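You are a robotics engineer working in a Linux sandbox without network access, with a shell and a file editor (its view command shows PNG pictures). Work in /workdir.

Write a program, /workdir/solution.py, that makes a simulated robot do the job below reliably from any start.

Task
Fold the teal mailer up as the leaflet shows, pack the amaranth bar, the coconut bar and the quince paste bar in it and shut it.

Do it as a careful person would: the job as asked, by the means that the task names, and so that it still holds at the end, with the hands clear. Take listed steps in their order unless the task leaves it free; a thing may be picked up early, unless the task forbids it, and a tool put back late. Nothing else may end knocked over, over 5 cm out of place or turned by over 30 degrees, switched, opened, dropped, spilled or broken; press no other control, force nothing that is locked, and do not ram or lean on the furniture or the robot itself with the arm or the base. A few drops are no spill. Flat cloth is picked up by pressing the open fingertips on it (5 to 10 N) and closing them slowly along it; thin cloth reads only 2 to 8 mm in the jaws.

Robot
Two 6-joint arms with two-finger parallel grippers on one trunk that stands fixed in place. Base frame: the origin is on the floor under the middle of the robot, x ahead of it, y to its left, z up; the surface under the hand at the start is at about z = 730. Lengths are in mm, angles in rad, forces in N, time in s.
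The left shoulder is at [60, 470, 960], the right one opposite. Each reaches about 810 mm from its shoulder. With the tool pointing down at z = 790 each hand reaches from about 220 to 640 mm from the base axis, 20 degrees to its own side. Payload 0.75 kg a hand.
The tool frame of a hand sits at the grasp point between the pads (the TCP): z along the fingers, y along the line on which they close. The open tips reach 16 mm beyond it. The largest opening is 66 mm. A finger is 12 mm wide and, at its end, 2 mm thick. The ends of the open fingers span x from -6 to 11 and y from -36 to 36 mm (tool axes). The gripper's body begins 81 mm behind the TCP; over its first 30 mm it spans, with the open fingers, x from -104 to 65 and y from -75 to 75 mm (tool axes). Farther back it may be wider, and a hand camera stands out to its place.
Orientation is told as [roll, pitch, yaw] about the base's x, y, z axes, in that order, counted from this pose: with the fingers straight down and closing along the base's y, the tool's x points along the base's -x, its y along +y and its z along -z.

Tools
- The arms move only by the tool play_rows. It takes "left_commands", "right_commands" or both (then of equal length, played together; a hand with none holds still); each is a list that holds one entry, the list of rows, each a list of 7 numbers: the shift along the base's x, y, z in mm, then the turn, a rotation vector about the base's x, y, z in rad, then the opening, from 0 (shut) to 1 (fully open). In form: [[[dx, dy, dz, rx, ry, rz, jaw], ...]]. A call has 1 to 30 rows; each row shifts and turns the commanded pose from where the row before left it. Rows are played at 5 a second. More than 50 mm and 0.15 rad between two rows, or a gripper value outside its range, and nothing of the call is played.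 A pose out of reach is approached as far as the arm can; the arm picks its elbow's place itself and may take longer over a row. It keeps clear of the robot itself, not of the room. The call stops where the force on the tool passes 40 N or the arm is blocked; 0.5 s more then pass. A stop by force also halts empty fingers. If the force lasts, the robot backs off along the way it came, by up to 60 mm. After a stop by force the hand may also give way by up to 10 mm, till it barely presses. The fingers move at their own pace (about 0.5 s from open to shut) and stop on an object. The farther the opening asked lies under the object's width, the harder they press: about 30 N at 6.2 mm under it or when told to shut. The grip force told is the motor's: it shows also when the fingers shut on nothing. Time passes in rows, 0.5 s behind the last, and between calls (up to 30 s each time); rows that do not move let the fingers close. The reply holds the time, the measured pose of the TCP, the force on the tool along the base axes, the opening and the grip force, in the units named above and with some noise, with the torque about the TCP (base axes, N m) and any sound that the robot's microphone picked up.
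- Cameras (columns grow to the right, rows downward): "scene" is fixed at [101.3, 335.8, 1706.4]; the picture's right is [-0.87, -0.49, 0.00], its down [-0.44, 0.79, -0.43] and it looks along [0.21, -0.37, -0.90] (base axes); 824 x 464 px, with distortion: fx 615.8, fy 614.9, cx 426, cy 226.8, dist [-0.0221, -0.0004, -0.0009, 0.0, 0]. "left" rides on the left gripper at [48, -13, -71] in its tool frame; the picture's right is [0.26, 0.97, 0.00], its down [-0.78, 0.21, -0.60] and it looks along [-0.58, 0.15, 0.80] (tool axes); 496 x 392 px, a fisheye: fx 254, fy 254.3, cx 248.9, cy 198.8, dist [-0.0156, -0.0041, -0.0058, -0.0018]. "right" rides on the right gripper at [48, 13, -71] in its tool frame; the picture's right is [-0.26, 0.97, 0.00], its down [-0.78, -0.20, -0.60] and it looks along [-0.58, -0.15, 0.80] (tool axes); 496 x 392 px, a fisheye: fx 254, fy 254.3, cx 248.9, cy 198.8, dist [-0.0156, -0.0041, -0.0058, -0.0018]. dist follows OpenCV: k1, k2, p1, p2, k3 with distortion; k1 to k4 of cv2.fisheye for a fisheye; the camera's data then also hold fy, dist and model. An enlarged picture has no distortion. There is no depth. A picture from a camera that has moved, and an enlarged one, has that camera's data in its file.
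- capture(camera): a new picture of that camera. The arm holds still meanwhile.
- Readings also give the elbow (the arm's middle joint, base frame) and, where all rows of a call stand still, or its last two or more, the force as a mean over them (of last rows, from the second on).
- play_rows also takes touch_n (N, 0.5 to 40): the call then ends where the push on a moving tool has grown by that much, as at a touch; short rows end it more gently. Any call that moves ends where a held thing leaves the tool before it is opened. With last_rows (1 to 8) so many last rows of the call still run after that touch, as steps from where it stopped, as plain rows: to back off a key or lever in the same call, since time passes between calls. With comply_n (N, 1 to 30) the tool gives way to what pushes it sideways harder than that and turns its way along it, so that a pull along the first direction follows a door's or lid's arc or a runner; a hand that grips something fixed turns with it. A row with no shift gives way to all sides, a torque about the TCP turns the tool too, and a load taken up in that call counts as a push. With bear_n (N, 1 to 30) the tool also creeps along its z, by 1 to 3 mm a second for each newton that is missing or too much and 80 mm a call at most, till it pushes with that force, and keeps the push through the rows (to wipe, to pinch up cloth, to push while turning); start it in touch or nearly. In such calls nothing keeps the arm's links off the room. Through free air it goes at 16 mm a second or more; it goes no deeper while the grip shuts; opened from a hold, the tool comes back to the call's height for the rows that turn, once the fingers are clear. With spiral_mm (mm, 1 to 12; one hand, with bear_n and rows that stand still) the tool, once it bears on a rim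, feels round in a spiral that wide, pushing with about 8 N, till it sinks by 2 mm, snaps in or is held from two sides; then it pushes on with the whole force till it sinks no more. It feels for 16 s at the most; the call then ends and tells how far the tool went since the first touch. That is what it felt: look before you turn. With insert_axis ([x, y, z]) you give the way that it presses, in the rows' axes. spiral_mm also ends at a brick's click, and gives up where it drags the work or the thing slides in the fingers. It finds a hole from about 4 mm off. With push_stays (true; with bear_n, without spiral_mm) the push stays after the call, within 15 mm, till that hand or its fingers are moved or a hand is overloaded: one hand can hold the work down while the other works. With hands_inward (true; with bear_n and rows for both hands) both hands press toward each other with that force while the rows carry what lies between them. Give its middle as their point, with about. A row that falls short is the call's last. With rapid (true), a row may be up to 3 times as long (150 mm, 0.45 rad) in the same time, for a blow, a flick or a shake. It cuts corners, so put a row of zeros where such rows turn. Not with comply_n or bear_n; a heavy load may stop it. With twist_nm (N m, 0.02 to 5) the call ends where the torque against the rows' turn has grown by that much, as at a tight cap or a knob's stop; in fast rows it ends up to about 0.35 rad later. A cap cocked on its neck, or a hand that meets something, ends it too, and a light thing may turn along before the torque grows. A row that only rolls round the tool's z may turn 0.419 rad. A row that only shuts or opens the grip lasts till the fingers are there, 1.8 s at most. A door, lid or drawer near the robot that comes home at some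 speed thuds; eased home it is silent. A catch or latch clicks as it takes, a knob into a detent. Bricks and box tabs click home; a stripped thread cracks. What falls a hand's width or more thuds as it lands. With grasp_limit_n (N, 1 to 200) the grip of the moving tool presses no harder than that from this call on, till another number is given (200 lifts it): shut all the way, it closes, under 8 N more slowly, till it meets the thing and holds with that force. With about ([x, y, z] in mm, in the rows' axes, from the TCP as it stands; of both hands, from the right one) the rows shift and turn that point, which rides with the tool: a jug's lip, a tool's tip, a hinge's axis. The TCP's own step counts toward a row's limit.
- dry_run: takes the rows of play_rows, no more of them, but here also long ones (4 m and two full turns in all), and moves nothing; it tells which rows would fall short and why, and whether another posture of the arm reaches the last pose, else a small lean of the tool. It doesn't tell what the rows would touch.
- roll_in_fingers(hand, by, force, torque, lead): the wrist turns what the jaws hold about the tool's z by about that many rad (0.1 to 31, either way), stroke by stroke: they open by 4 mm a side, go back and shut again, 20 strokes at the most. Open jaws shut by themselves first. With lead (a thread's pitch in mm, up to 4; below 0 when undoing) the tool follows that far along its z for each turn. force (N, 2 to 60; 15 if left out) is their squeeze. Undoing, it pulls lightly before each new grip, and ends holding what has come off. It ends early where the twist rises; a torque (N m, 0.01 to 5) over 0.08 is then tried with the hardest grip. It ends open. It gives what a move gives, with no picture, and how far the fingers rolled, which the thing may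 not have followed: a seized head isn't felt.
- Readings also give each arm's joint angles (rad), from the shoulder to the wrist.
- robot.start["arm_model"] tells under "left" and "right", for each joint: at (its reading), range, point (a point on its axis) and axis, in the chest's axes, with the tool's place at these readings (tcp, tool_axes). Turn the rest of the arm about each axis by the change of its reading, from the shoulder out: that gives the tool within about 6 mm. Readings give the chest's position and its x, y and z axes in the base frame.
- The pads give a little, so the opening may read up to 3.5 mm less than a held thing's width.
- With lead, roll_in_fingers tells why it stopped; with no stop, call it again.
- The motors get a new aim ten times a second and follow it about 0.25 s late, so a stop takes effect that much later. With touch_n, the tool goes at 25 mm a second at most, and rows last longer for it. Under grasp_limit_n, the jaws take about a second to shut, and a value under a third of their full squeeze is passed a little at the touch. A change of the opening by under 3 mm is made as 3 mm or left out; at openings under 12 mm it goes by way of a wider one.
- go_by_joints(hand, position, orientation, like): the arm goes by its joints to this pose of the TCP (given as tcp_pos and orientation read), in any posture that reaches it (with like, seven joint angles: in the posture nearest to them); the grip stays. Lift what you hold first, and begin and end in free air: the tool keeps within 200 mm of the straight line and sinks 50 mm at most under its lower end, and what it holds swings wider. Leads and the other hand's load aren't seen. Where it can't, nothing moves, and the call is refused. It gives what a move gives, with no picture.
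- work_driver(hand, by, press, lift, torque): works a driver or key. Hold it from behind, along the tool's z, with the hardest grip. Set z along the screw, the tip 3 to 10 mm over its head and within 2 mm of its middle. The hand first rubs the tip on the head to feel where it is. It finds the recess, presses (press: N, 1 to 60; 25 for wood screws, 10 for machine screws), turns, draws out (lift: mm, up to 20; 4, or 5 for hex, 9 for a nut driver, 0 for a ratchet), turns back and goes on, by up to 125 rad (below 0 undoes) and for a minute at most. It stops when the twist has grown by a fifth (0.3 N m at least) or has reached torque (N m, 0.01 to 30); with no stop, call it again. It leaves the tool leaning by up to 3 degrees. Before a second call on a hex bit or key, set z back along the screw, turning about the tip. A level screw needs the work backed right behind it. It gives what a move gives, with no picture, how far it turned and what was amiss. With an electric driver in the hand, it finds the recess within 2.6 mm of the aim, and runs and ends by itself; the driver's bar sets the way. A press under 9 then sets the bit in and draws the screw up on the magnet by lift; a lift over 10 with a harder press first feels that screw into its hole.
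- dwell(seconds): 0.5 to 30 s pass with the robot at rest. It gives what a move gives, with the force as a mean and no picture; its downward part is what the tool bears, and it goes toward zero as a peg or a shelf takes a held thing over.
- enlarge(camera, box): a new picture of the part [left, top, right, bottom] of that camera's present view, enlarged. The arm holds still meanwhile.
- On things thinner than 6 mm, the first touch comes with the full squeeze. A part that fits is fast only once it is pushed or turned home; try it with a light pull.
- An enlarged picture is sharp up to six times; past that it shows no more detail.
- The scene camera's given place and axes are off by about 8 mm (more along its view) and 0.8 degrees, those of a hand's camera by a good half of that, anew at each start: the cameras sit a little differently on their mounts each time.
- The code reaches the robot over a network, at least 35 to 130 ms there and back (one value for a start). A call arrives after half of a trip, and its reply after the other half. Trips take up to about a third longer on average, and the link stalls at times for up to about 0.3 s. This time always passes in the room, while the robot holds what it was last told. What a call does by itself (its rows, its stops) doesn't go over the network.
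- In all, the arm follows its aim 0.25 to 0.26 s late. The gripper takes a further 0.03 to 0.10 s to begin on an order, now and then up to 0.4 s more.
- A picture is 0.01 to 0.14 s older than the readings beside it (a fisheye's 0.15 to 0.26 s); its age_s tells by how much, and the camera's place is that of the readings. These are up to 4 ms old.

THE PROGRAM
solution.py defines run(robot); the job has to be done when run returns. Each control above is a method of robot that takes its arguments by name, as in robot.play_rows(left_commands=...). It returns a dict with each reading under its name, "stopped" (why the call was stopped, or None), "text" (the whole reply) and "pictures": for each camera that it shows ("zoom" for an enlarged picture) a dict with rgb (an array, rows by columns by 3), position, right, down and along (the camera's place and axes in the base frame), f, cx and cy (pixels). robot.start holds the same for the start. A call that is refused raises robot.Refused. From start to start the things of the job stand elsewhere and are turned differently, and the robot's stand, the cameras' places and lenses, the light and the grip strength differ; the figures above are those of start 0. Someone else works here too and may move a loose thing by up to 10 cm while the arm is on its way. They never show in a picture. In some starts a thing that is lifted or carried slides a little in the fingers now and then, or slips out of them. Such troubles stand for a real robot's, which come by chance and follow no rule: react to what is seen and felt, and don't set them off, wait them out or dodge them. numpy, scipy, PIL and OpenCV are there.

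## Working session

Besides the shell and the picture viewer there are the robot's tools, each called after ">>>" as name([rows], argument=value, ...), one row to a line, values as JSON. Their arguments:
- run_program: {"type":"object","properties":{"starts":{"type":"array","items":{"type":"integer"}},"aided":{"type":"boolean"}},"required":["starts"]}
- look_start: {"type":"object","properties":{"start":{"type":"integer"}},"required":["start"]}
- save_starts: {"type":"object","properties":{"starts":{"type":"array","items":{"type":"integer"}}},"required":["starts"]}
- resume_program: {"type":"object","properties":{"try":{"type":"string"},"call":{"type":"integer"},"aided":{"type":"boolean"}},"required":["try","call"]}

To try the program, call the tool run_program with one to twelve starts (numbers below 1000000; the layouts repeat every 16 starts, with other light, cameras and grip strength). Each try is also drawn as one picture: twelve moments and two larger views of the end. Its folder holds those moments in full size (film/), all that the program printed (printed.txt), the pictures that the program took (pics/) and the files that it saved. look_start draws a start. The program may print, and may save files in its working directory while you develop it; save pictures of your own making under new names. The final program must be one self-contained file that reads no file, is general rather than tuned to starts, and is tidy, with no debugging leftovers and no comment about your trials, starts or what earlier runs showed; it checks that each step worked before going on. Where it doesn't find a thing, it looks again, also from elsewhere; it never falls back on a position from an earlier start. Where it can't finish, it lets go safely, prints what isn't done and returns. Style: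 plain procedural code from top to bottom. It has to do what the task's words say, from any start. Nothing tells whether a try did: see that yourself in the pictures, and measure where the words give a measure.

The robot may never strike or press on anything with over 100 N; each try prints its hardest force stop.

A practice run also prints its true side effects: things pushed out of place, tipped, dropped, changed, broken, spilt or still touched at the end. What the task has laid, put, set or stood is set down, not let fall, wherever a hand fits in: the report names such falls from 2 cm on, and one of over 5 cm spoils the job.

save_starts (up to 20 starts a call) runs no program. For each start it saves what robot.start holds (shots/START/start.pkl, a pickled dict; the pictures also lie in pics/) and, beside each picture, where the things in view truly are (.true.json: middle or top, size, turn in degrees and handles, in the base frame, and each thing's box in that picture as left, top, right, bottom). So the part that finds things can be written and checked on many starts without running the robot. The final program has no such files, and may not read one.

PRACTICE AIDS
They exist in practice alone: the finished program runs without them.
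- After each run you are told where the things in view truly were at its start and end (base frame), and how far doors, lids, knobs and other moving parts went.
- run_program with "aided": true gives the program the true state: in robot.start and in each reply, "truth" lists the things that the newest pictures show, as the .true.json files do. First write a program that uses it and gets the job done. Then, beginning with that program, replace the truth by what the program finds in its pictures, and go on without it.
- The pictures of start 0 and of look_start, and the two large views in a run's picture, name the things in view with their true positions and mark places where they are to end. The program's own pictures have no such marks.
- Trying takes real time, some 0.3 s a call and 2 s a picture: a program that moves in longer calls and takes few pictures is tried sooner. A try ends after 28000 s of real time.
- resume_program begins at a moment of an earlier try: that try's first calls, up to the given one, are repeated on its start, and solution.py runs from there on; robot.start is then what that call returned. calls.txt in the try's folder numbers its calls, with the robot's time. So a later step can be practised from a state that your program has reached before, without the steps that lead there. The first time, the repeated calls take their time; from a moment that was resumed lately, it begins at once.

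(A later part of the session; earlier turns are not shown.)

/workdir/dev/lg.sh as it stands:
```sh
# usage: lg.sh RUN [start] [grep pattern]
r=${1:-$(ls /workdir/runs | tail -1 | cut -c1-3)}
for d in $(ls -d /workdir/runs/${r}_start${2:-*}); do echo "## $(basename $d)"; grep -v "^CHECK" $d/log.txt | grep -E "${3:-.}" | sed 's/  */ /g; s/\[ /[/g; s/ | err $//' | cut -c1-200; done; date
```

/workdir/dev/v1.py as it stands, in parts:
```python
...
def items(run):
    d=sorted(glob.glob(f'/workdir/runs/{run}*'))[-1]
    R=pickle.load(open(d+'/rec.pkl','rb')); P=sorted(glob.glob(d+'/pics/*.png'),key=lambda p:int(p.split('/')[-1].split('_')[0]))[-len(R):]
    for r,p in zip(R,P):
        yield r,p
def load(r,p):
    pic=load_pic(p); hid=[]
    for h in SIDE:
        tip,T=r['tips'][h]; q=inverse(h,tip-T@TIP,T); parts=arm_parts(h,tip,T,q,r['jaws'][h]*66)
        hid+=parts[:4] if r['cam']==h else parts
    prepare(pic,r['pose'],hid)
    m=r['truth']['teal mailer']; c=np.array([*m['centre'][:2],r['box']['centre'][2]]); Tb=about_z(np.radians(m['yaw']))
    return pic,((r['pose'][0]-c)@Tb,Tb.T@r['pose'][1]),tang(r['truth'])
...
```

```bash
cd /workdir; for s in 50 63 57 62; do sh dev/lg.sh 066 $s | sed -n '/STEP 3/,/STEP 6/p' | grep -v " drag " | head -32 | cut -c1-170; echo; done
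```

```text
STEP 3 lift the lid off the table
[121 t=192] look l 95 0.84 [-2 2 -1] (276,-56,-91,t0)
[125 t=198] look r 154 0.93 [4 1 1] (276,-56,-91,t0)
[131 t=208] prising back=28 lid=14 (274,-55,-91,t0) tip [31 144 106] miss [5 -3 -3] F [-3 10 -1] w 66.0
[133 t=210] prised back=17 lid=5 (274,-55,-91,t0) tip [26 164 108] miss [1 0 0] F [4 -6 -2] w 66.0
[135 t=211] look r 150 0.93 [-1 2 2] (274,-55,-91,t0) back=8 lid=0
[138 t=218] bent back=70 lid=10 (274,-55,-91,t0) tip [27 57 147] miss [2 1 -2] F [-4 6 0] w 66.0
[141 t=222] look r 139 0.96 [0 -1 1] (274,-55,-91,t0) back=34 lid=2 | err tuck=-17
STEP 4 raise the front
[150 t=240] dragged 1 1 est (374,-58,-91) (369,-58,-91,t0) back=32
[152 t=244] look l 55 0.83 [1 1 1] (369,-58,-91,t0) back=25 lid=-1 | err back=9 tuck=-17
[157 t=253] look r 96 0.91 [2 4 -1] (367,-57,-91,t0) | err back=9 tuck=-17
[163 t=263] prising front=37 (367,-56,-91,t0) tip [-26 -66 42] miss [1 -3 -5] F [-2 -13 2] w 66.0
[165 t=265] prised front=14 (367,-56,-91,t0) tip [-24 -83 44] miss [2 -2 -2] F [-6 3 -2] w 66.0
[167 t=267] look r 121 0.9 [1 0 0] (367,-56,-91,t0) | err tuck=-17
[171 t=275] bent front=136 RFear=-2 LFear=-2 (367,-56,-91,t0) tip [36 14 45] miss [-2 0 2] F [4 -6 6] w 66.0
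[175 t=309] look r 172 0.86 [2 0 -1] (366,-56,-91,t0) front=83 | err tuck=-14
STEP 5 raise the back
[183 t=323] dragged 1 1 est (384,-59,-90) (380,-59,-90,t0) 
[186 t=330] look l 93 0.96 [1 1 0] (380,-59,-90,t0) | err tuck=-14
[191 t=340] look r 98 0.88 [1 0 0] (379,-59,-90,t0)
 TEXT 193 stopped in row 30 (right hand): the force on the tool passed its limit at 45 N (the readings are from after the stop); the commanded pose is now the measured on
[193 t=349] AMISS raise the back | a move was cut short (stopped in row 30 (right hand): the force on the tool passed its limit at 45 N (the readings are from after the s
[200 t=358] AMISS raise the back | the mailer lies where the hands can not slide it | at ['raise_back', 'slide_to']
[205 t=365] AMISS raise the back | the mailer lies where the hands can not slide it | at ['raise_back', 'slide_to']
[210 t=372] AMISS raise the back | the mailer lies where the hands can not slide it | at ['raise_back', 'slide_to']
FAILED 5
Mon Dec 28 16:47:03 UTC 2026

STEP 3 lift the lid off the table
[69 t=104] look l 98 0.9 [-1 2 0] (280,-51,-92,t0)
[73 t=109] look r 164 0.91 [2 2 1] (279,-51,-92,t0)
[79 t=119] prising back=28 lid=13 (277,-49,-93,t0) tip [30 145 106] miss [4 -2 -3] F [-4 9 -1] w 66.0
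[81 t=120] prised back=16 lid=5 (277,-49,-93,t0) tip [26 166 107] miss [1 1 0] F [4 -4 1] w 66.0
[83 t=122] look r 159 0.95 [-2 3 1] (277,-49,-93,t0) back=8 lid=0
[86 t=129] bent back=70 lid=10 (277,-49,-93,t0) tip [27 58 149] miss [1 2 0] F [-3 5 0] w 66.0
[89 t=132] look r 149 0.97 [0 -1 1] (277,-49,-93,t0) back=34 lid=2 | err tuck=-17
STEP 4 raise the front
[98 t=150] dragged 1 1 est (375,-56,-90) (374,-55,-90,t0) back=29
[100 t=154] look l 61 0.84 [1 0 1] (374,-55,-90,t0) back=25 lid=-1 | err back=8 tuck=-17
[105 t=163] look r 103 0.98 [1 4 0] (371,-54,-90,t0) | err back=8 tuck=-17
[111 t=172] prising front=37 (372,-53,-90,t0) tip [-26 -66 43] miss [0 -2 -4] F [-1 -14 2] w 66.0
[113 t=174] prised front=14 (372,-53,-90,t0) tip [-27 -82 46] miss [-1 -1 0] F [-3 0 -3] w 65.9
[115 t=176] look r 127 0.95 [1 0 0] (372,-53,-90,t0) | err tuck=-17
[119 t=184] bent front=136 LFear=-2 RFear=-2 (372,-53,-90,t0) tip [36 13 46] miss [-2 -1 2] F [3 -5 6] w 66.0
[123 t=218] look r 167 0.82 [1 0 -1] (371,-52,-90,t0) front=83 | err tuck=-15
STEP 5 raise the back
[131 t=232] dragged 1 1 est (383,-58,-90) (382,-58,-90,t0) 
[134 t=238] look l 102 0.9 [1 2 0] (382,-58,-90,t0) | err tuck=-15
[139 t=248] look r 117 0.86 [0 -1 1] (382,-57,-90,t0)
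 TEXT 141 stopped in row 30 (right hand): the force on the tool passed its limit at 47 N (the readings are from after the stop); the commanded pose is now the measured on
[141 t=257] AMISS raise the back | a move was cut short (stopped in row 30 (right hand): the force on the tool passed its limit at 47 N (the readings are from after the s
[155 t=281] dragged 1 1 est (363,-68,-91) (362,-67,-91,t0) back=59 lid=-5
[162 t=292] dragged 1 1 est (383,-61,-90) (381,-60,-90,t0) 
[165 t=299] look l 83 0.99 [1 1 0] (381,-60,-90,t0) | err lid=6
[170 t=308] look r 156 0.89 [-2 0 1] (381,-60,-90,t0) | err lid=6
 TEXT 172 stopped in row 23 (right hand): the force on the tool passed its limit at 47 N (the readings are from after the stop); the commanded pose is now the measured on
[172 t=316] AMISS raise the back | a move was cut short (stopped in row 23 (right hand): the force on the tool passed its limit at 47 N (the readings are from after the s
[189 t=357] dragged 1 1 est (411,-72,-92) (363,-60,-91,t55) back=46 lid=-7 front=74 tuck=68
[196 t=369] dragged 1 1 est (411,-72,-92) (363,-60,-91,t55) 
[203 t=380] dragged 1 1 est (411,-76,-92) (363,-60,-91,t55) 

STEP 3 lift the lid off the table
[121 t=176] look l 111 0.87 [1 3 0] (276,-53,-92,t0)
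[125 t=182] look r 199 0.88 [2 0 2] (276,-53,-92,t0)
[131 t=191] prising back=29 lid=13 (275,-52,-93,t0) tip [29 145 107] miss [3 -2 -3] F [-3 8 -1] w 66.0
[133 t=193] prised back=8 lid=0 (275,-52,-93,t0) tip [27 165 107] miss [1 1 0] F [3 -7 0] w 66.0
[135 t=194] look r 217 0.93 [-1 1 2] (275,-52,-93,t0)
[138 t=201] bent back=70 lid=10 (274,-52,-93,t0) tip [26 57 150] miss [0 1 1] F [-3 5 0] w 66.0
[141 t=204] look r 179 0.96 [1 -1 2] (274,-52,-93,t0) back=30 lid=1
STEP 4 raise the front
[150 t=222] dragged 1 1 est (373,-57,-90) (369,-54,-91,t0) 
[157 t=233] dragged 1 1 est (385,-58,-90) (380,-56,-91,t0) 
[159 t=236] look l 75 0.88 [1 0 1] (380,-56,-91,t0) back=25 lid=-1
[164 t=245] look r 98 0.92 [3 4 -1] (377,-54,-91,t0)
[170 t=254] prising front=2 (380,-53,-90,t0) tip [-14 -45 38] miss [12 19 -9] F [2 -1 -3] w 66.0
[172 t=257] prised (380,-53,-90,t0) tip [-27 -81 44] miss [-1 -1 -2] F [-5 2 -2] w 66.0
[174 t=258] look r 125 0.89 [1 -2 0] (380,-53,-90,t0)
[180 t=268] prising front=50 (381,-51,-91,t0) tip [-22 -54 44] miss [4 9 -3] F [-1 -7 -2] w 66.0
[182 t=270] prised front=22 (381,-51,-91,t0) tip [-27 -82 45] miss [0 -1 -1] F [-4 3 -2] w 66.0
[184 t=272] look r 119 0.89 [3 -1 0] (381,-51,-91,t0)
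[188 t=278] bent LFear=-4 RFear=-4 front=137 (381,-51,-91,t0) tip [36 14 44] miss [-1 0 0] F [7 -7 7] w 66.0
[192 t=312] look r 211 0.9 [-1 -1 0] (381,-51,-91,t0) LFear=-0 RFear=-0 front=84
STEP 5 raise the back
[196 t=322] look l 97 0.97 [1 2 1] (378,-50,-91,t0)
[201 t=331] look r 124 0.9 [0 -2 0] (379,-52,-91,t0)
[204 t=340] bent LBear=-5 lid=24 (378,-52,-91,t0) tip [12 -96 72] miss [1 2 -1] F [3 2 9] w 65.9
[209 t=385] look r 98 0.99 [-1 -1 0] (378,-52,-91,t0) back=77 LBear=-1 front=80 lid=10
STEP 6 fold the right back ear

STEP 3 lift the lid off the table
[113 t=187] dragged 1 1 est (287,-56,-89) (280,-52,-88,t0) 
[115 t=191] look l 82 0.85 [0 1 -1] (280,-52,-88,t0)
[119 t=198] look r 164 0.88 [1 0 1] (280,-52,-88,t0)
[125 t=208] prising back=28 lid=13 (277,-51,-89,t0) tip [30 145 104] miss [5 -2 -5] F [-4 11 -1] w 66.0
[127 t=210] prised back=15 lid=4 (277,-51,-89,t0) tip [27 166 107] miss [2 2 -1] F [5 -6 1] w 66.0
[129 t=211] look r 223 0.91 [-1 3 3] (277,-51,-89,t0) back=8 lid=0
[132 t=218] bent back=69 lid=10 (277,-51,-89,t0) tip [26 58 148] miss [0 2 -1] F [-3 6 -2] w 66.0
[135 t=222] look r 140 0.9 [-1 -1 1] (277,-51,-89,t0) back=33 lid=2 | err tuck=-21
STEP 4 raise the front
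[144 t=240] dragged 1 1 est (374,-57,-90) (367,-52,-89,t0) back=29
[146 t=244] look l 58 0.92 [1 1 1] (367,-52,-89,t0) back=25 lid=-1 | err back=8 tuck=-21
[151 t=254] look r 95 0.91 [-1 1 0] (366,-52,-89,t0) | err back=8 tuck=-21
[154 t=258] AMISS raise the front | a move was cut short (out of reach) | at ['raise_front', 'crease_flap', 'prise']
[163 t=274] look l 62 0.94 [1 0 0] (365,-51,-89,t0)
[168 t=283] look r 94 0.9 [0 1 1] (363,-51,-89,t0)
[169 t=286] AMISS raise the front | a move was cut short (out of reach) | at ['raise_front', 'crease_flap', 'prise']
[183 t=309] dragged 1 1 est (385,-59,-90) (378,-53,-89,t0) 
[185 t=313] look l 63 0.91 [1 0 0] (378,-53,-89,t0)
[190 t=322] look r 93 0.89 [-1 1 0] (377,-53,-89,t0)
[196 t=332] prising front=37 (377,-52,-89,t0) tip [-27 -66 42] miss [0 -2 -5] F [0 -14 2] w 66.0
[198 t=334] prised front=14 (377,-52,-89,t0) tip [-28 -81 46] miss [-1 0 0] F [-6 2 -2] w 66.0
[200 t=336] look r 122 0.88 [1 0 0] (377,-52,-89,t0)
[204 t=344] bent RFear=-2 front=136 LFear=-2 (377,-52,-89,t0) tip [34 13 46] miss [-4 -1 2] F [4 -6 6] w 66.0
[208 t=378] look r 238 0.89 [0 0 0] (377,-52,-89,t0) front=83
STEP 5 raise the back
[212 t=389] look l 97 0.95 [1 5 0] (373,-50,-89,t0)
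[217 t=397] look r 130 0.9 [0 -2 0] (374,-51,-89,t0)
[220 t=406] bent lid=22 LBear=-5 (374,-51,-89,t0) tip [12 -95 72] miss [1 3 0] F [-1 4 3] w 66.0
[225 t=452] look r 104 0.95 [-1 1 1] (373,-51,-89,t0) front=81 back=78 lid=9 LBear=-1
STEP 6 fold the right back ear
```

```bash
cd /workdir; for s in 48 49 50 54 57 58 62 63; do sh dev/lg.sh 066 $s | sed -n '/STEP 2/,/STEP 3/p' | grep -E "bent|tuck=" | tail -3 | cut -c1-120;  sh dev/lg.sh 066 $s | sed -n '/STEP 5/,/STEP 6/p' | grep -E "look" | head -2 | cut -c1-120; echo; done; cat dev/pic.py; ls runs/066_start50/ runs/066_start50/pics | tail -22
```

```text
[87 t=138] prised tuck=14 (289,-47,-93,t0) tip [19 232 42] miss [0 -1 0] F [5 -8 2] w 65.9
[93 t=146] bent tuck=136 (289,-47,-93,t0) tip [39 147 39] miss [0 -1 2] F [-4 6 1] w 65.9
[97 t=150] look r 88 0.91 [0 1 0] (289,-47,-93,t0) tuck=72
[158 t=276] look l 101 0.89 [4 6 1] (375,-47,-90,t0)
[163 t=284] look r 132 0.94 [-2 0 0] (375,-49,-89,t0)

[121 t=186] prised tuck=12 (285,-56,-93,t0) tip [19 233 42] miss [0 -1 0] F [4 -8 0] w 66.0
[130 t=198] bent tuck=135 (285,-56,-93,t0) tip [39 147 39] miss [0 -2 2] F [-5 7 0] w 66.0
[134 t=202] look r 95 0.95 [-1 0 1] (285,-56,-93,t0) tuck=72
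[212 t=354] look l 75 0.96 [1 1 -1] (380,-55,-91,t0) | err tuck=-18
[217 t=363] look r 109 0.92 [1 1 1] (380,-55,-91,t0)

[106 t=174] prised tuck=12 (278,-59,-91,t0) tip [19 232 41] miss [0 -1 -1] F [5 -8 1] w 66.0
[114 t=184] bent tuck=137 (278,-58,-91,t0) tip [39 147 38] miss [0 -2 2] F [-3 7 0] w 66.0
[118 t=189] look r 84 0.94 [-1 0 1] (278,-58,-91,t0) tuck=73
[186 t=330] look l 93 0.96 [1 1 0] (380,-59,-90,t0) | err tuck=-14
[191 t=340] look r 98 0.88 [1 0 0] (379,-59,-90,t0)

[72 t=116] prised tuck=11 (282,-55,-91,t0) tip [21 231 42] miss [2 -2 0] F [5 -8 1] w 65.8
[81 t=128] bent tuck=136 (282,-55,-91,t0) tip [41 148 37] miss [2 -1 1] F [-3 7 0] w 66.1
[85 t=132] look r 87 0.95 [-1 1 1] (282,-55,-91,t0) tuck=73
[163 t=285] look l 105 0.95 [1 5 1] (374,-54,-90,t0) | err tuck=-20
[168 t=293] look r 113 0.86 [0 -4 1] (374,-54,-90,t0)

[110 t=162] look r 92 0.93 [0 0 1] (278,-56,-93,t0) tuck=70
[114 t=168] bent tuck=154 (278,-56,-93,t0) tip [39 141 28] miss [1 -2 -2] F [0 3 4] w 66.0
[118 t=173] look r 84 0.92 [0 0 1] (278,-56,-93,t0) tuck=83
[196 t=322] look l 97 0.97 [1 2 1] (378,-50,-91,t0)
[201 t=331] look r 124 0.9 [0 -2 0] (379,-52,-91,t0)

[109 t=176] prised tuck=12 (282,-53,-93,t0) tip [21 233 41] miss [2 0 -1] F [4 -7 1] w 66.0
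[118 t=188] bent tuck=136 (282,-53,-93,t0) tip [41 147 38] miss [2 -2 2] F [-4 6 -1] w 66.0
[122 t=192] look r 96 0.91 [-2 0 1] (282,-53,-93,t0) tuck=73
[275 t=475] look l 92 0.98 [0 1 -1] (374,-57,-90,t0)
[280 t=484] look r 126 0.92 [1 0 1] (374,-57,-90,t0)

[95 t=160] prised tuck=12 (282,-53,-93,t0) tip [19 234 42] miss [0 1 -1] F [4 -8 1] w 66.0
[101 t=168] bent tuck=139 (282,-53,-93,t0) tip [39 146 37] miss [0 -2 1] F [-4 6 -1] w 66.0
[105 t=172] look r 98 0.92 [-1 0 1] (282,-53,-93,t0) tuck=75
[212 t=389] look l 97 0.95 [1 5 0] (373,-50,-89,t0)
[217 t=397] look r 130 0.9 [0 -2 0] (374,-51,-89,t0)

[53 t=85] prised tuck=12 (282,-54,-92,t0) tip [19 234 42] miss [1 0 -1] F [4 -7 1] w 65.9
[62 t=96] bent tuck=135 (282,-54,-92,t0) tip [39 147 39] miss [0 -1 2] F [-3 6 0] w 66.0
[66 t=100] look r 97 0.96 [0 0 1] (282,-54,-92,t0) tuck=72
[134 t=238] look l 102 0.9 [1 2 0] (382,-58,-90,t0) | err tuck=-15
[139 t=248] look r 117 0.86 [0 -1 1] (382,-57,-90,t0)

# usage: pic.py RUN cols width n n n ...   (my call numbers)
import sys,glob,pickle
from PIL import Image, ImageDraw
run=sorted(glob.glob(f'/workdir/runs/{sys.argv[1]}*'))[-1]; cols=int(sys.argv[2]); w=int(sys.argv[3])
R=pickle.load(open(run+'/rec.pkl','rb')); P=sorted(glob.glob(run+'/pics/*.png'),key=lambda f:int(f.split('/')[-1].split('_')[0])); P=P[len(P)-len(R):]
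M={r['n']:p for r,p in zip(R,P)}
fs=[(n,M[n]) for n in map(int,sys.argv[4:])]
ims=[Image.open(f).convert('RGB') for _,f in fs]; ims=[i.resize((w,round(i.height*w/i.width)),Image.LANCZOS) for i in ims]
h=max(i.height for i in ims); W=Image.new('RGB',(w*cols,h*((len(ims)+cols-1)//cols)))
for k,(i,(n,f)) in enumerate(zip(ims,fs)):
    ImageDraw.Draw(i).text((3,3),f'{n} '+f.split('/')[-1][:-4],fill=(255,0,0),font_size=14); W.paste(i,(k%cols*w,k//cols*h))
W.save('/tmp/a.png'); print(W.size)
215_zoom.json
215_zoom.png
218_left.json
218_left.png
223_right.json
223_right.png
233_scene.json
233_scene.png
234_zoom.json
234_zoom.png
238_scene.json
238_scene.png
239_zoom.json
239_zoom.png
243_scene.json
243_scene.png
244_zoom.json
244_zoom.png
248_scene.json
248_scene.png
249_zoom.json
249_zoom.png
```

View /workdir/runs/066_start50/film.png

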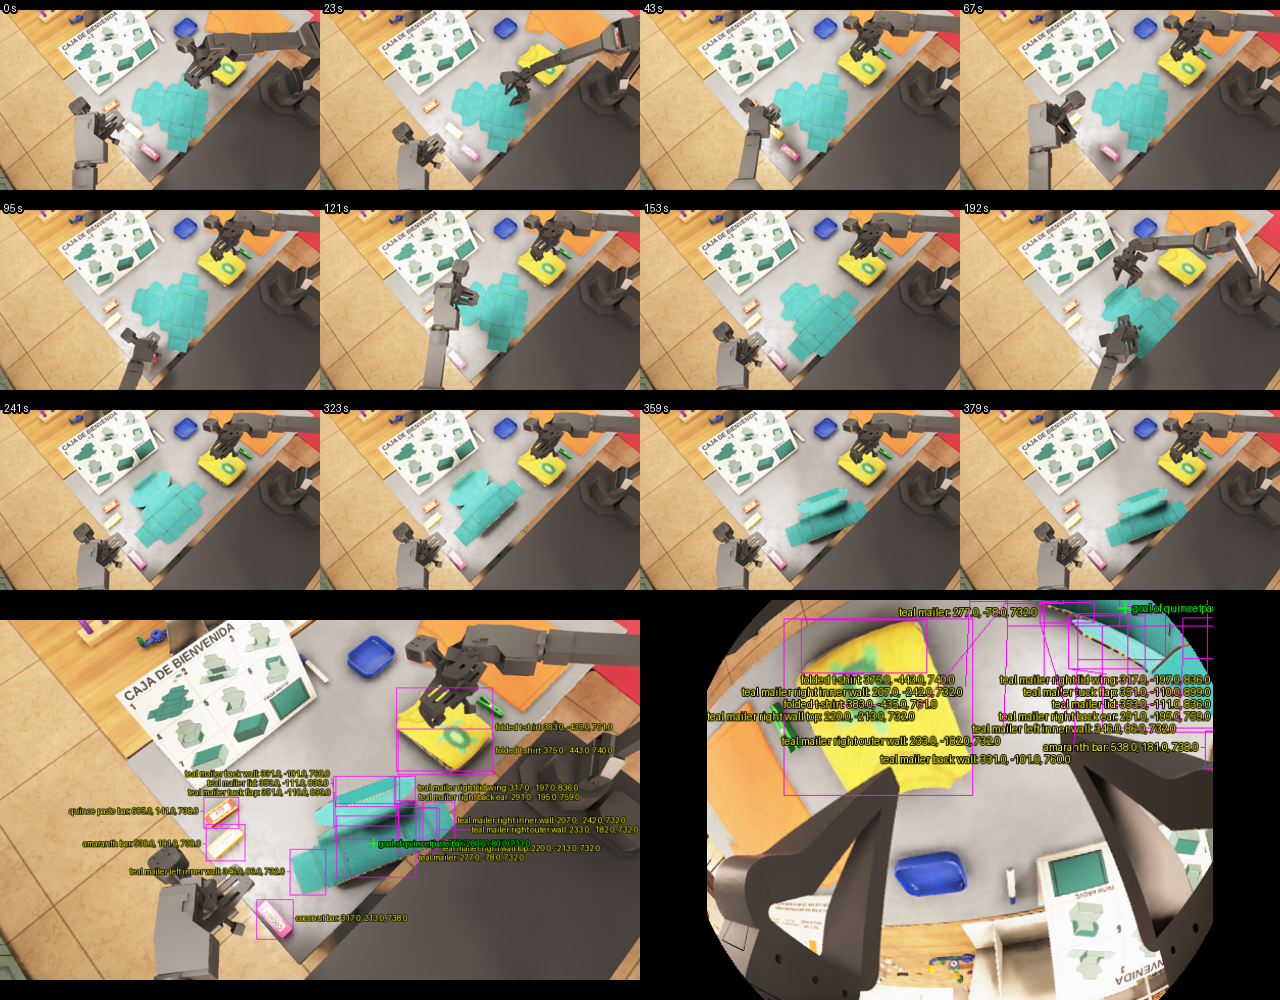

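```bash
cd /workdir; grep -E "^ *(139|14[0-9]|17[0-4])\b" runs/066_start63/calls.txt | cut -c1-260; grep CHECK runs/066_start63/log.txt; ls runs/066_start63 runs/066_start63/film; python3 - <<'EOF'
import pickle,numpy as np
R=pickle.load(open('/workdir/runs/066_start63/rec.pkl','rb'))
for r in R:
    if 135<r['n']<176: print(r['n'],r['cam'],{k[12:]:round(t['now']) for k,t in r['truth'].items() if 'now' in t and k in r['fresh'] and abs(t['now'])>2})
EOF
```

```text
139 248.2 s capture
140 249.9 s play_rows
141 256.7 s play_rows
142 257.5 s go_by_joints
143 258.2 s go_by_joints
144 259.8 s play_rows
145 261.6 s play_rows
146 266.2 s play_rows
147 266.4 s capture
148 266.7 s enlarge
149 272.3 s play_rows
170 308.4 s capture
171 310.1 s play_rows
172 315.6 s play_rows
173 316.3 s go_by_joints
174 317.1 s go_by_joints
CHECKPOINT s1 after call 20 clock 28.9
CHECKPOINT s2 after call 25 clock 41.2
CHECKPOINT s3 after call 67 clock 102.4
CHECKPOINT s4 after call 91 clock 137.7
CHECKPOINT s5 after call 124 clock 220.4
runs/066_start63:
calls.txt
film
film.png
log.txt
pics
printed.txt
rec.pkl
s1.pkl
s2.pkl
s3.pkl
s4.pkl
s5.pkl
solution.py

runs/066_start63/film:
00_0s.png
01_29s.png
02_64s.png
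03_109s.png
04_159s.png
05_246s.png
06_308s.png
07_391s.png
08_439s.png
09_488s.png
10_522s.png
11_536s.png
139 right {'back wall': 25, 'front wall': 82, 'tuck flap': 72}
147 scene {'lid': -5, 'tuck flap': 70}
148 scene {'lid': -5, 'tuck flap': 70}
154 scene {'tuck flap': 72}
155 scene {'tuck flap': 72}
161 scene {}
162 scene {}
165 left {'back wall': 60, 'lid': -6, 'front wall': 82, 'tuck flap': 72}
170 right {'back wall': 60, 'lid': -6, 'front wall': 82, 'tuck flap': 72}
```

```bash
cd /workdir; for s in 56 60 48; do sh dev/lg.sh 066 $s | sed -n '/STEP 1 /,/STEP 2/p' | head -22 | cut -c1-190; done; for s in 57 62; do sh dev/lg.sh 066 $s | sed -n '/STEP 19/,$p' | cut -c1-170; done
```

```text
STEP 1 make room on the table
[24 t=36] AMISS make room on the table | there is no handy place for the quince paste bar | at ['clear_work_zone', 'move_bar']
[33 t=56] AMISS make room on the table | there is no handy place for the quince paste bar | at ['clear_work_zone', 'move_bar']
[42 t=77] AMISS make room on the table | there is no handy place for the quince paste bar | at ['clear_work_zone', 'move_bar']
[51 t=98] AMISS make room on the table | there is no handy place for the quince paste bar | at ['clear_work_zone', 'move_bar']
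FAILED 1
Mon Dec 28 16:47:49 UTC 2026
STEP 1 make room on the table
[26 t=41] saw qui [525. 113. -2.] 125 1.33 true [523, 119, 738] -54 t0
 TEXT 30 stopped in row 2 (left hand): the held thing left the tool; the commanded pose is now the measured one
[30 t=49] AMISS make room on the table | a move was cut short (stopped in row 2 (left hand): the held thing left the tool; the commanded pose is now the measured one) | at ['clear_work_zone'
[43 t=67] saw qui [528. 108. -11.] 125 1.16 true [523, 118, 738] -54 t0
 TEXT 47 stopped in row 3 (left hand): the held thing left the tool; the commanded pose is now the measured one
[47 t=76] AMISS make room on the table | a move was cut short (stopped in row 3 (left hand): the held thing left the tool; the commanded pose is now the measured one) | at ['clear_work_zone'
Traceback (most recent call last):
 File "solution.py", line 1937, in attempt
 step(*details)
 ~~~~^^^^^^^^^^
 File "solution.py", line 1830, in clear_work_zone
 move_bar(name, bars, chain(free_places(name, bars, table, zone, LEVEL_LEANS[0]),
 ~~~~~~~~^^^^^^^^^^^^^^^^^^^^^^^^^^^^^^^^^^^^^^^^^^^^^^^^^^^^^^^^^^^^^^^^^^^^^^^^
 File "solution.py", line 1807, in move_bar
 take_bar(name, bars[name], turns[0])
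 ~~~~~~~~^^^^^^^^^^^^^^^^^^^^^^^^^^^^
 File "solution.py", line 1761, in take_bar
STEP 1 make room on the table
[26 t=42] saw qui [435. 138. 1.] 172 1.28 true [437, 145, 738] -8 t0
[31 t=48] qui gripped true [436, 144, 738] -8 t0 tip [434. 137. 730.] w 31.8 g 2.1 (243,-29,-93,t0) 
[36 t=55] qui down true [611, 252, 743] 0 t7 tip [613. 243. 735.] w 31.8 g 2.6 (243,-29,-93,t0) 
[39 t=59] qui left true [614, 252, 738] 0 t0 tip [601. 246. 821.] w 43.7 g 0.0 (243,-29,-93,t0) 
[49 t=79] saw coc [344. 227. 1.] 104 1.28 true [345, 233, 738] -76 t0
[54 t=86] coc gripped true [289, 237, 738] -81 t0 tip [343. 227. 730.] w 27.0 g 0.2 (243,-29,-93,t0) 
[54 t=86] AMISS make room on the table | the coconut bar is not in the fingers | at ['clear_work_zone', 'move_bar', 'take_bar']
STEP 2 crease the tuck flap
STEP 19 pack the first bar
[484 t=939] look l 112 0.98 [3 -6 1] (377,-36,-90,t0)
[491 t=950] saw coc [510. 133. 12.] 90 1.24 true [505, 134, 754] -91 t0
[498 t=958] coc gripped true [504, 135, 755] -91 t0 tip [510. 133. 750.] w 33.7 g 6.6 (377,-36,-90,t0) 
[504 t=969] coc down true [374, -37, 742] -90 t2 tip [378. -38. 737.] w 31.5 g 8.1 (377,-36,-90,t0) 
[507 t=972] coc left true [374, -36, 741] -90 t0 tip [379. -8. 820.] w 40.6 g 0.0 (377,-36,-90,t0) 
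[509 t=974] look l 131 0.96 [-1 -2 1] (377,-36,-90,t0)
[509 t=974] saw coc [381. -41. -1.] 90 1.36 true [374, -36, 741] -90 t0
STEP 20 pack the second bar
[513 t=979] look l 133 0.97 [1 0 1] (377,-36,-90,t0)
[520 t=990] saw ama [353. 103. -1.] 93 1.28 true [347, 106, 738] 93 t0
[525 t=996] ama gripped true [346, 107, 738] 93 t0 tip [351. 102. 733.] w 34.3 g 5.2 (377,-36,-90,t0) 
[531 t=1004] ama down true [376, -36, 757] 91 t0 tip [380. -41. 751.] w 34.5 g 5.2 (377,-36,-90,t0) 
[534 t=1008] ama left true [376, -36, 757] 91 t0 tip [378. -15. 831.] w 44.3 g 0.1 (377,-36,-90,t0) 
[536 t=1010] look l 127 0.95 [-1 -2 1] (377,-36,-90,t0)
[536 t=1010] saw ama [383. -39. 19.] 91 1.29 true [376, -36, 757] 91 t0
STEP 21 pack the third bar
[540 t=1015] look l 118 0.98 [0 0 1] (377,-36,-90,t0)
[545 t=1021] AMISS pack the third bar | there is no handy place for the quince paste bar | at ['pack_bar', 'take_next_bar', 'move_bar']
[553 t=1042] look l 131 0.96 [0 -3 1] (377,-36,-90,t0)
[558 t=1048] AMISS pack the third bar | there is no handy place for the quince paste bar | at ['pack_bar', 'take_next_bar', 'move_bar']
[566 t=1068] look l 129 0.96 [0 -2 1] (377,-36,-90,t0)
[571 t=1075] AMISS pack the third bar | there is no handy place for the quince paste bar | at ['pack_bar', 'take_next_bar', 'move_bar']
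[579 t=1095] look l 131 0.98 [0 -2 1] (377,-36,-90,t0)
[586 t=1105] saw qui [648. 83. -1.] 116 1.28 true [642, 87, 738] 117 t0
[591 t=1112] qui gripped true [646, 89, 739] 117 t3 tip [653. 81. 740.] w 31.9 g 3.6 (377,-36,-90,t0) 
[596 t=1117] qui down true [601, 125, 739] 150 t2 tip [611. 119. 740.] w 31.7 g 3.5 (377,-36,-90,t0) 
[599 t=1121] qui left true [601, 126, 738] 150 t0 tip [554. 139. 807.] w 43.7 g 0.0 (377,-36,-90,t0) 
[605 t=1130] saw qui [606. 124. 1.] 150 1.23 true [601, 126, 738] 150 t0
 TEXT 609 stopped in row 3 (left hand): the held thing left the tool; the commanded pose is now the measured one
[609 t=1138] AMISS pack the third bar | a move was cut short (stopped in row 3 (left hand): the held thing left the tool; the commanded pose is now the measured one) | at
[616 t=1145] qui down true [606, 123, 741] 151 t1 tip [609. 123. 735.] w 30.6 g 3.8 (377,-36,-90,t0) 
[619 t=1149] qui left true [606, 123, 738] 151 t0 tip [585. 135. 818.] w 43.6 g 0.0 (377,-36,-90,t0) 
FAILED 21
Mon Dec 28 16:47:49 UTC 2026
STEP 19 pack the first bar
[526 t=1100] look l 99 0.93 [4 -1 1] (372,-32,-88,t0)
[533 t=1111] saw coc [596. 138. 30.] 160 1.24 true [587, 145, 770] 161 t0
[540 t=1121] coc gripped true [588, 147, 772] 163 t0 tip [595. 140. 763.] w 34.1 g 6.9 (372,-32,-88,t0) 
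[546 t=1133] coc down true [369, -39, 757] 93 t0 tip [375. -41. 744.] w 34.4 g 7.3 (374,-36,-88,t0) 
[549 t=1137] coc left true [367, -37, 757] 94 t0 tip [372. -13. 818.] w 40.3 g 0.0 (371,-34,-88,t0) Rinner=97
[551 t=1138] look l 127 0.94 [-3 -1 1] (371,-34,-88,t0)
[551 t=1138] saw coc [376. -53. 10.] 93 1.19 true [367, -37, 757] 94 t0
STEP 20 pack the second bar
[555 t=1144] look l 104 0.95 [1 0 1] (371,-34,-88,t0)
[568 t=1163] AMISS pack the second bar | the amaranth bar can not be seen | at ['pack_bar', 'take_next_bar', 'find_bars']
[578 t=1191] look l 116 0.97 [0 1 1] (371,-34,-88,t0)
[591 t=1210] AMISS pack the second bar | the amaranth bar can not be seen | at ['pack_bar', 'take_next_bar', 'find_bars']
[601 t=1238] look l 110 0.95 [0 0 1] (371,-34,-88,t0)
[614 t=1257] AMISS pack the second bar | the amaranth bar can not be seen | at ['pack_bar', 'take_next_bar', 'find_bars']
HALTED
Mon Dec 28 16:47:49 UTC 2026
```

```bash
cd /workdir; tail -12 runs/066_start60/log.txt | cut -c1-160; sed -n '24,60p' runs/066_start60/calls.txt | tr '\n' ';'; echo; sh dev/lg.sh 066 62 | sed -n '/STEP 16/,/STEP 18/p' | cut -c1-150; sh dev/lg.sh 066 57 'pressed|pinch|snapped|survey' | cut -c1-150; sh dev/lg.sh 066 '*' 'survey' | grep surv | tr '\n' ' '
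```

```text
    clear_hands()
    ~~~~~~~~~~~^^
  File "solution.py", line 1919, in clear_hands
    set_down(tip)
    ~~~~~~~~^^^^^
  File "solution.py", line 1786, in set_down
    check_load()
    ~~~~~~~~~~^^
  File "solution.py", line 1775, in check_load
    raise Amiss(f'the {world.carried} is not in the fingers')
<run_path>.Amiss: the quince paste bar is not in the fingers

24 37.0 s capture;25 41.1 s play_rows;26 41.4 s capture;27 44.0 s play_rows;28 45.0 s play_rows;29 45.8 s play_rows;30 48.6 s play_rows;31 49.9 s go_by_joints;32 51.2 s go_by_joints;33 52.4 s play_rows;34 54.0 s play_rows;35 56.4 s play_rows;36 56.5 s capture;37 56.8 s enlarge;38 60.1 s play_rows;39 60.4 s capture;40 63.2 s play_rows;41 63.5 s capture;42 67.4 s play_rows;43 67.7 s capture;44 69.9 s play_rows;45 71.2 s play_rows;46 72.0 s play_rows;47 75.5 s play_rows;48 76.3 s go_by_joints;49 77.1 s go_by_joints;50 79.1 s play_rows;51 79.9 s play_rows;52 81.9 s play_rows;
STEP 16 fold the right wing
[445 t=889] look r 221 0.91 [0 0 -2] (368,54,-91,t1)
[448 t=896] bent Rwing=161 lid=-6 (368,54,-91,t0) tip [37 39 101] miss [-2 0 2] F [5 -5 2] w 0.0
[452 t=916] look r 135 0.82 [3 -2 0] (368,55,-91,t1) Rwing=98 lid=-3 | err Rwing=-5
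STEP 17 fold the left wing
[460 t=930] look r 45 0.85 [-2 0 0] (369,51,-91,t0) | err Rwing=-5
[468 t=940] look l 187 0.94 [-6 6 -2] (365,36,-89,t1) | err Rwing=-5
[471 t=948] bent lid=-18 Lwing=115 (368,33,-91,t0) tip [-38 35 96] miss [1 -4 -3] F [-4 -7 1] w 0.0
[475 t=967] look l 161 0.82 [-5 -7 0] (368,33,-91,t1) Lwing=66 | err lid=12 Lwing=-12
[475 t=967] AMISS fold the left wing | the left wing does not stay folded | at ['fold_wing']
[487 t=996] look r 59 0.94 [1 3 0] (366,34,-90,t0) lid=-6 | err tuck=-10
[493 t=1008] look l 165 0.83 [1 4 -5] (367,34,-90,t3) front=89 | err tuck=-5
[496 t=1016] bent lid=-9 Lwing=154 (367,33,-90,t1) tip [-37 39 99] miss [2 -1 0] F [-2 -5 2] w 0.0
[500 t=1035] look l 132 0.92 [-6 -3 -1] (367,31,-90,t1) Lwing=92
STEP 18 open the lid wide
## 066_start57
survey moved px 0.02
[316 t=611] snapped Linner=100 Ltop=79 Louter=90 front=87 (367,-56,-91,t0) tip [-78 -22 14] miss [0 0 0] F [-2 -1 1] w 13.3
[321 t=617] pinch Linner=97 Ltop=84 back=87 (366,-56,-91,t0) tip [-79 -22 13] miss [1 -2 -5] F [15 6 18] w 8.7
[334 t=641] pressed Ltop=84 front=87 (366,-60,-92,t0) tip [-84 9 56] miss [-4 -1 -5] F [2 3 24] w 0.0
[405 t=761] snapped Rtop=70 Rinner=107 (372,49,-92,t0) tip [80 -19 14] miss [0 0 0] F [3 -2 0] w 14.4
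[410 t=767] pinch Rtop=75 Rinner=105 (371,49,-93,t0) tip [81 -22 15] miss [1 -2 -3] F [-13 6 17] w 8.5
[414 t=772] pinch Rtop=82 Rinner=98 (371,48,-93,t0) tip [82 -23 15] miss [2 -3 -3] F [-23 7 24] w 8.6
[427 t=796] pressed Rtop=83 Rinner=96 (372,50,-92,t0) tip [80 11 60] miss [0 1 -1] F [-6 6 23] w 0.0
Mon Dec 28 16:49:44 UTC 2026
survey moved px 0.03 survey moved px 0.04 survey moved px 0.05 survey moved px 0.02 survey moved px 0.02 survey moved px 0.02 survey moved px 0.03 survey moved px 0.01 survey moved px 0.0 survey moved px 0.01 
```

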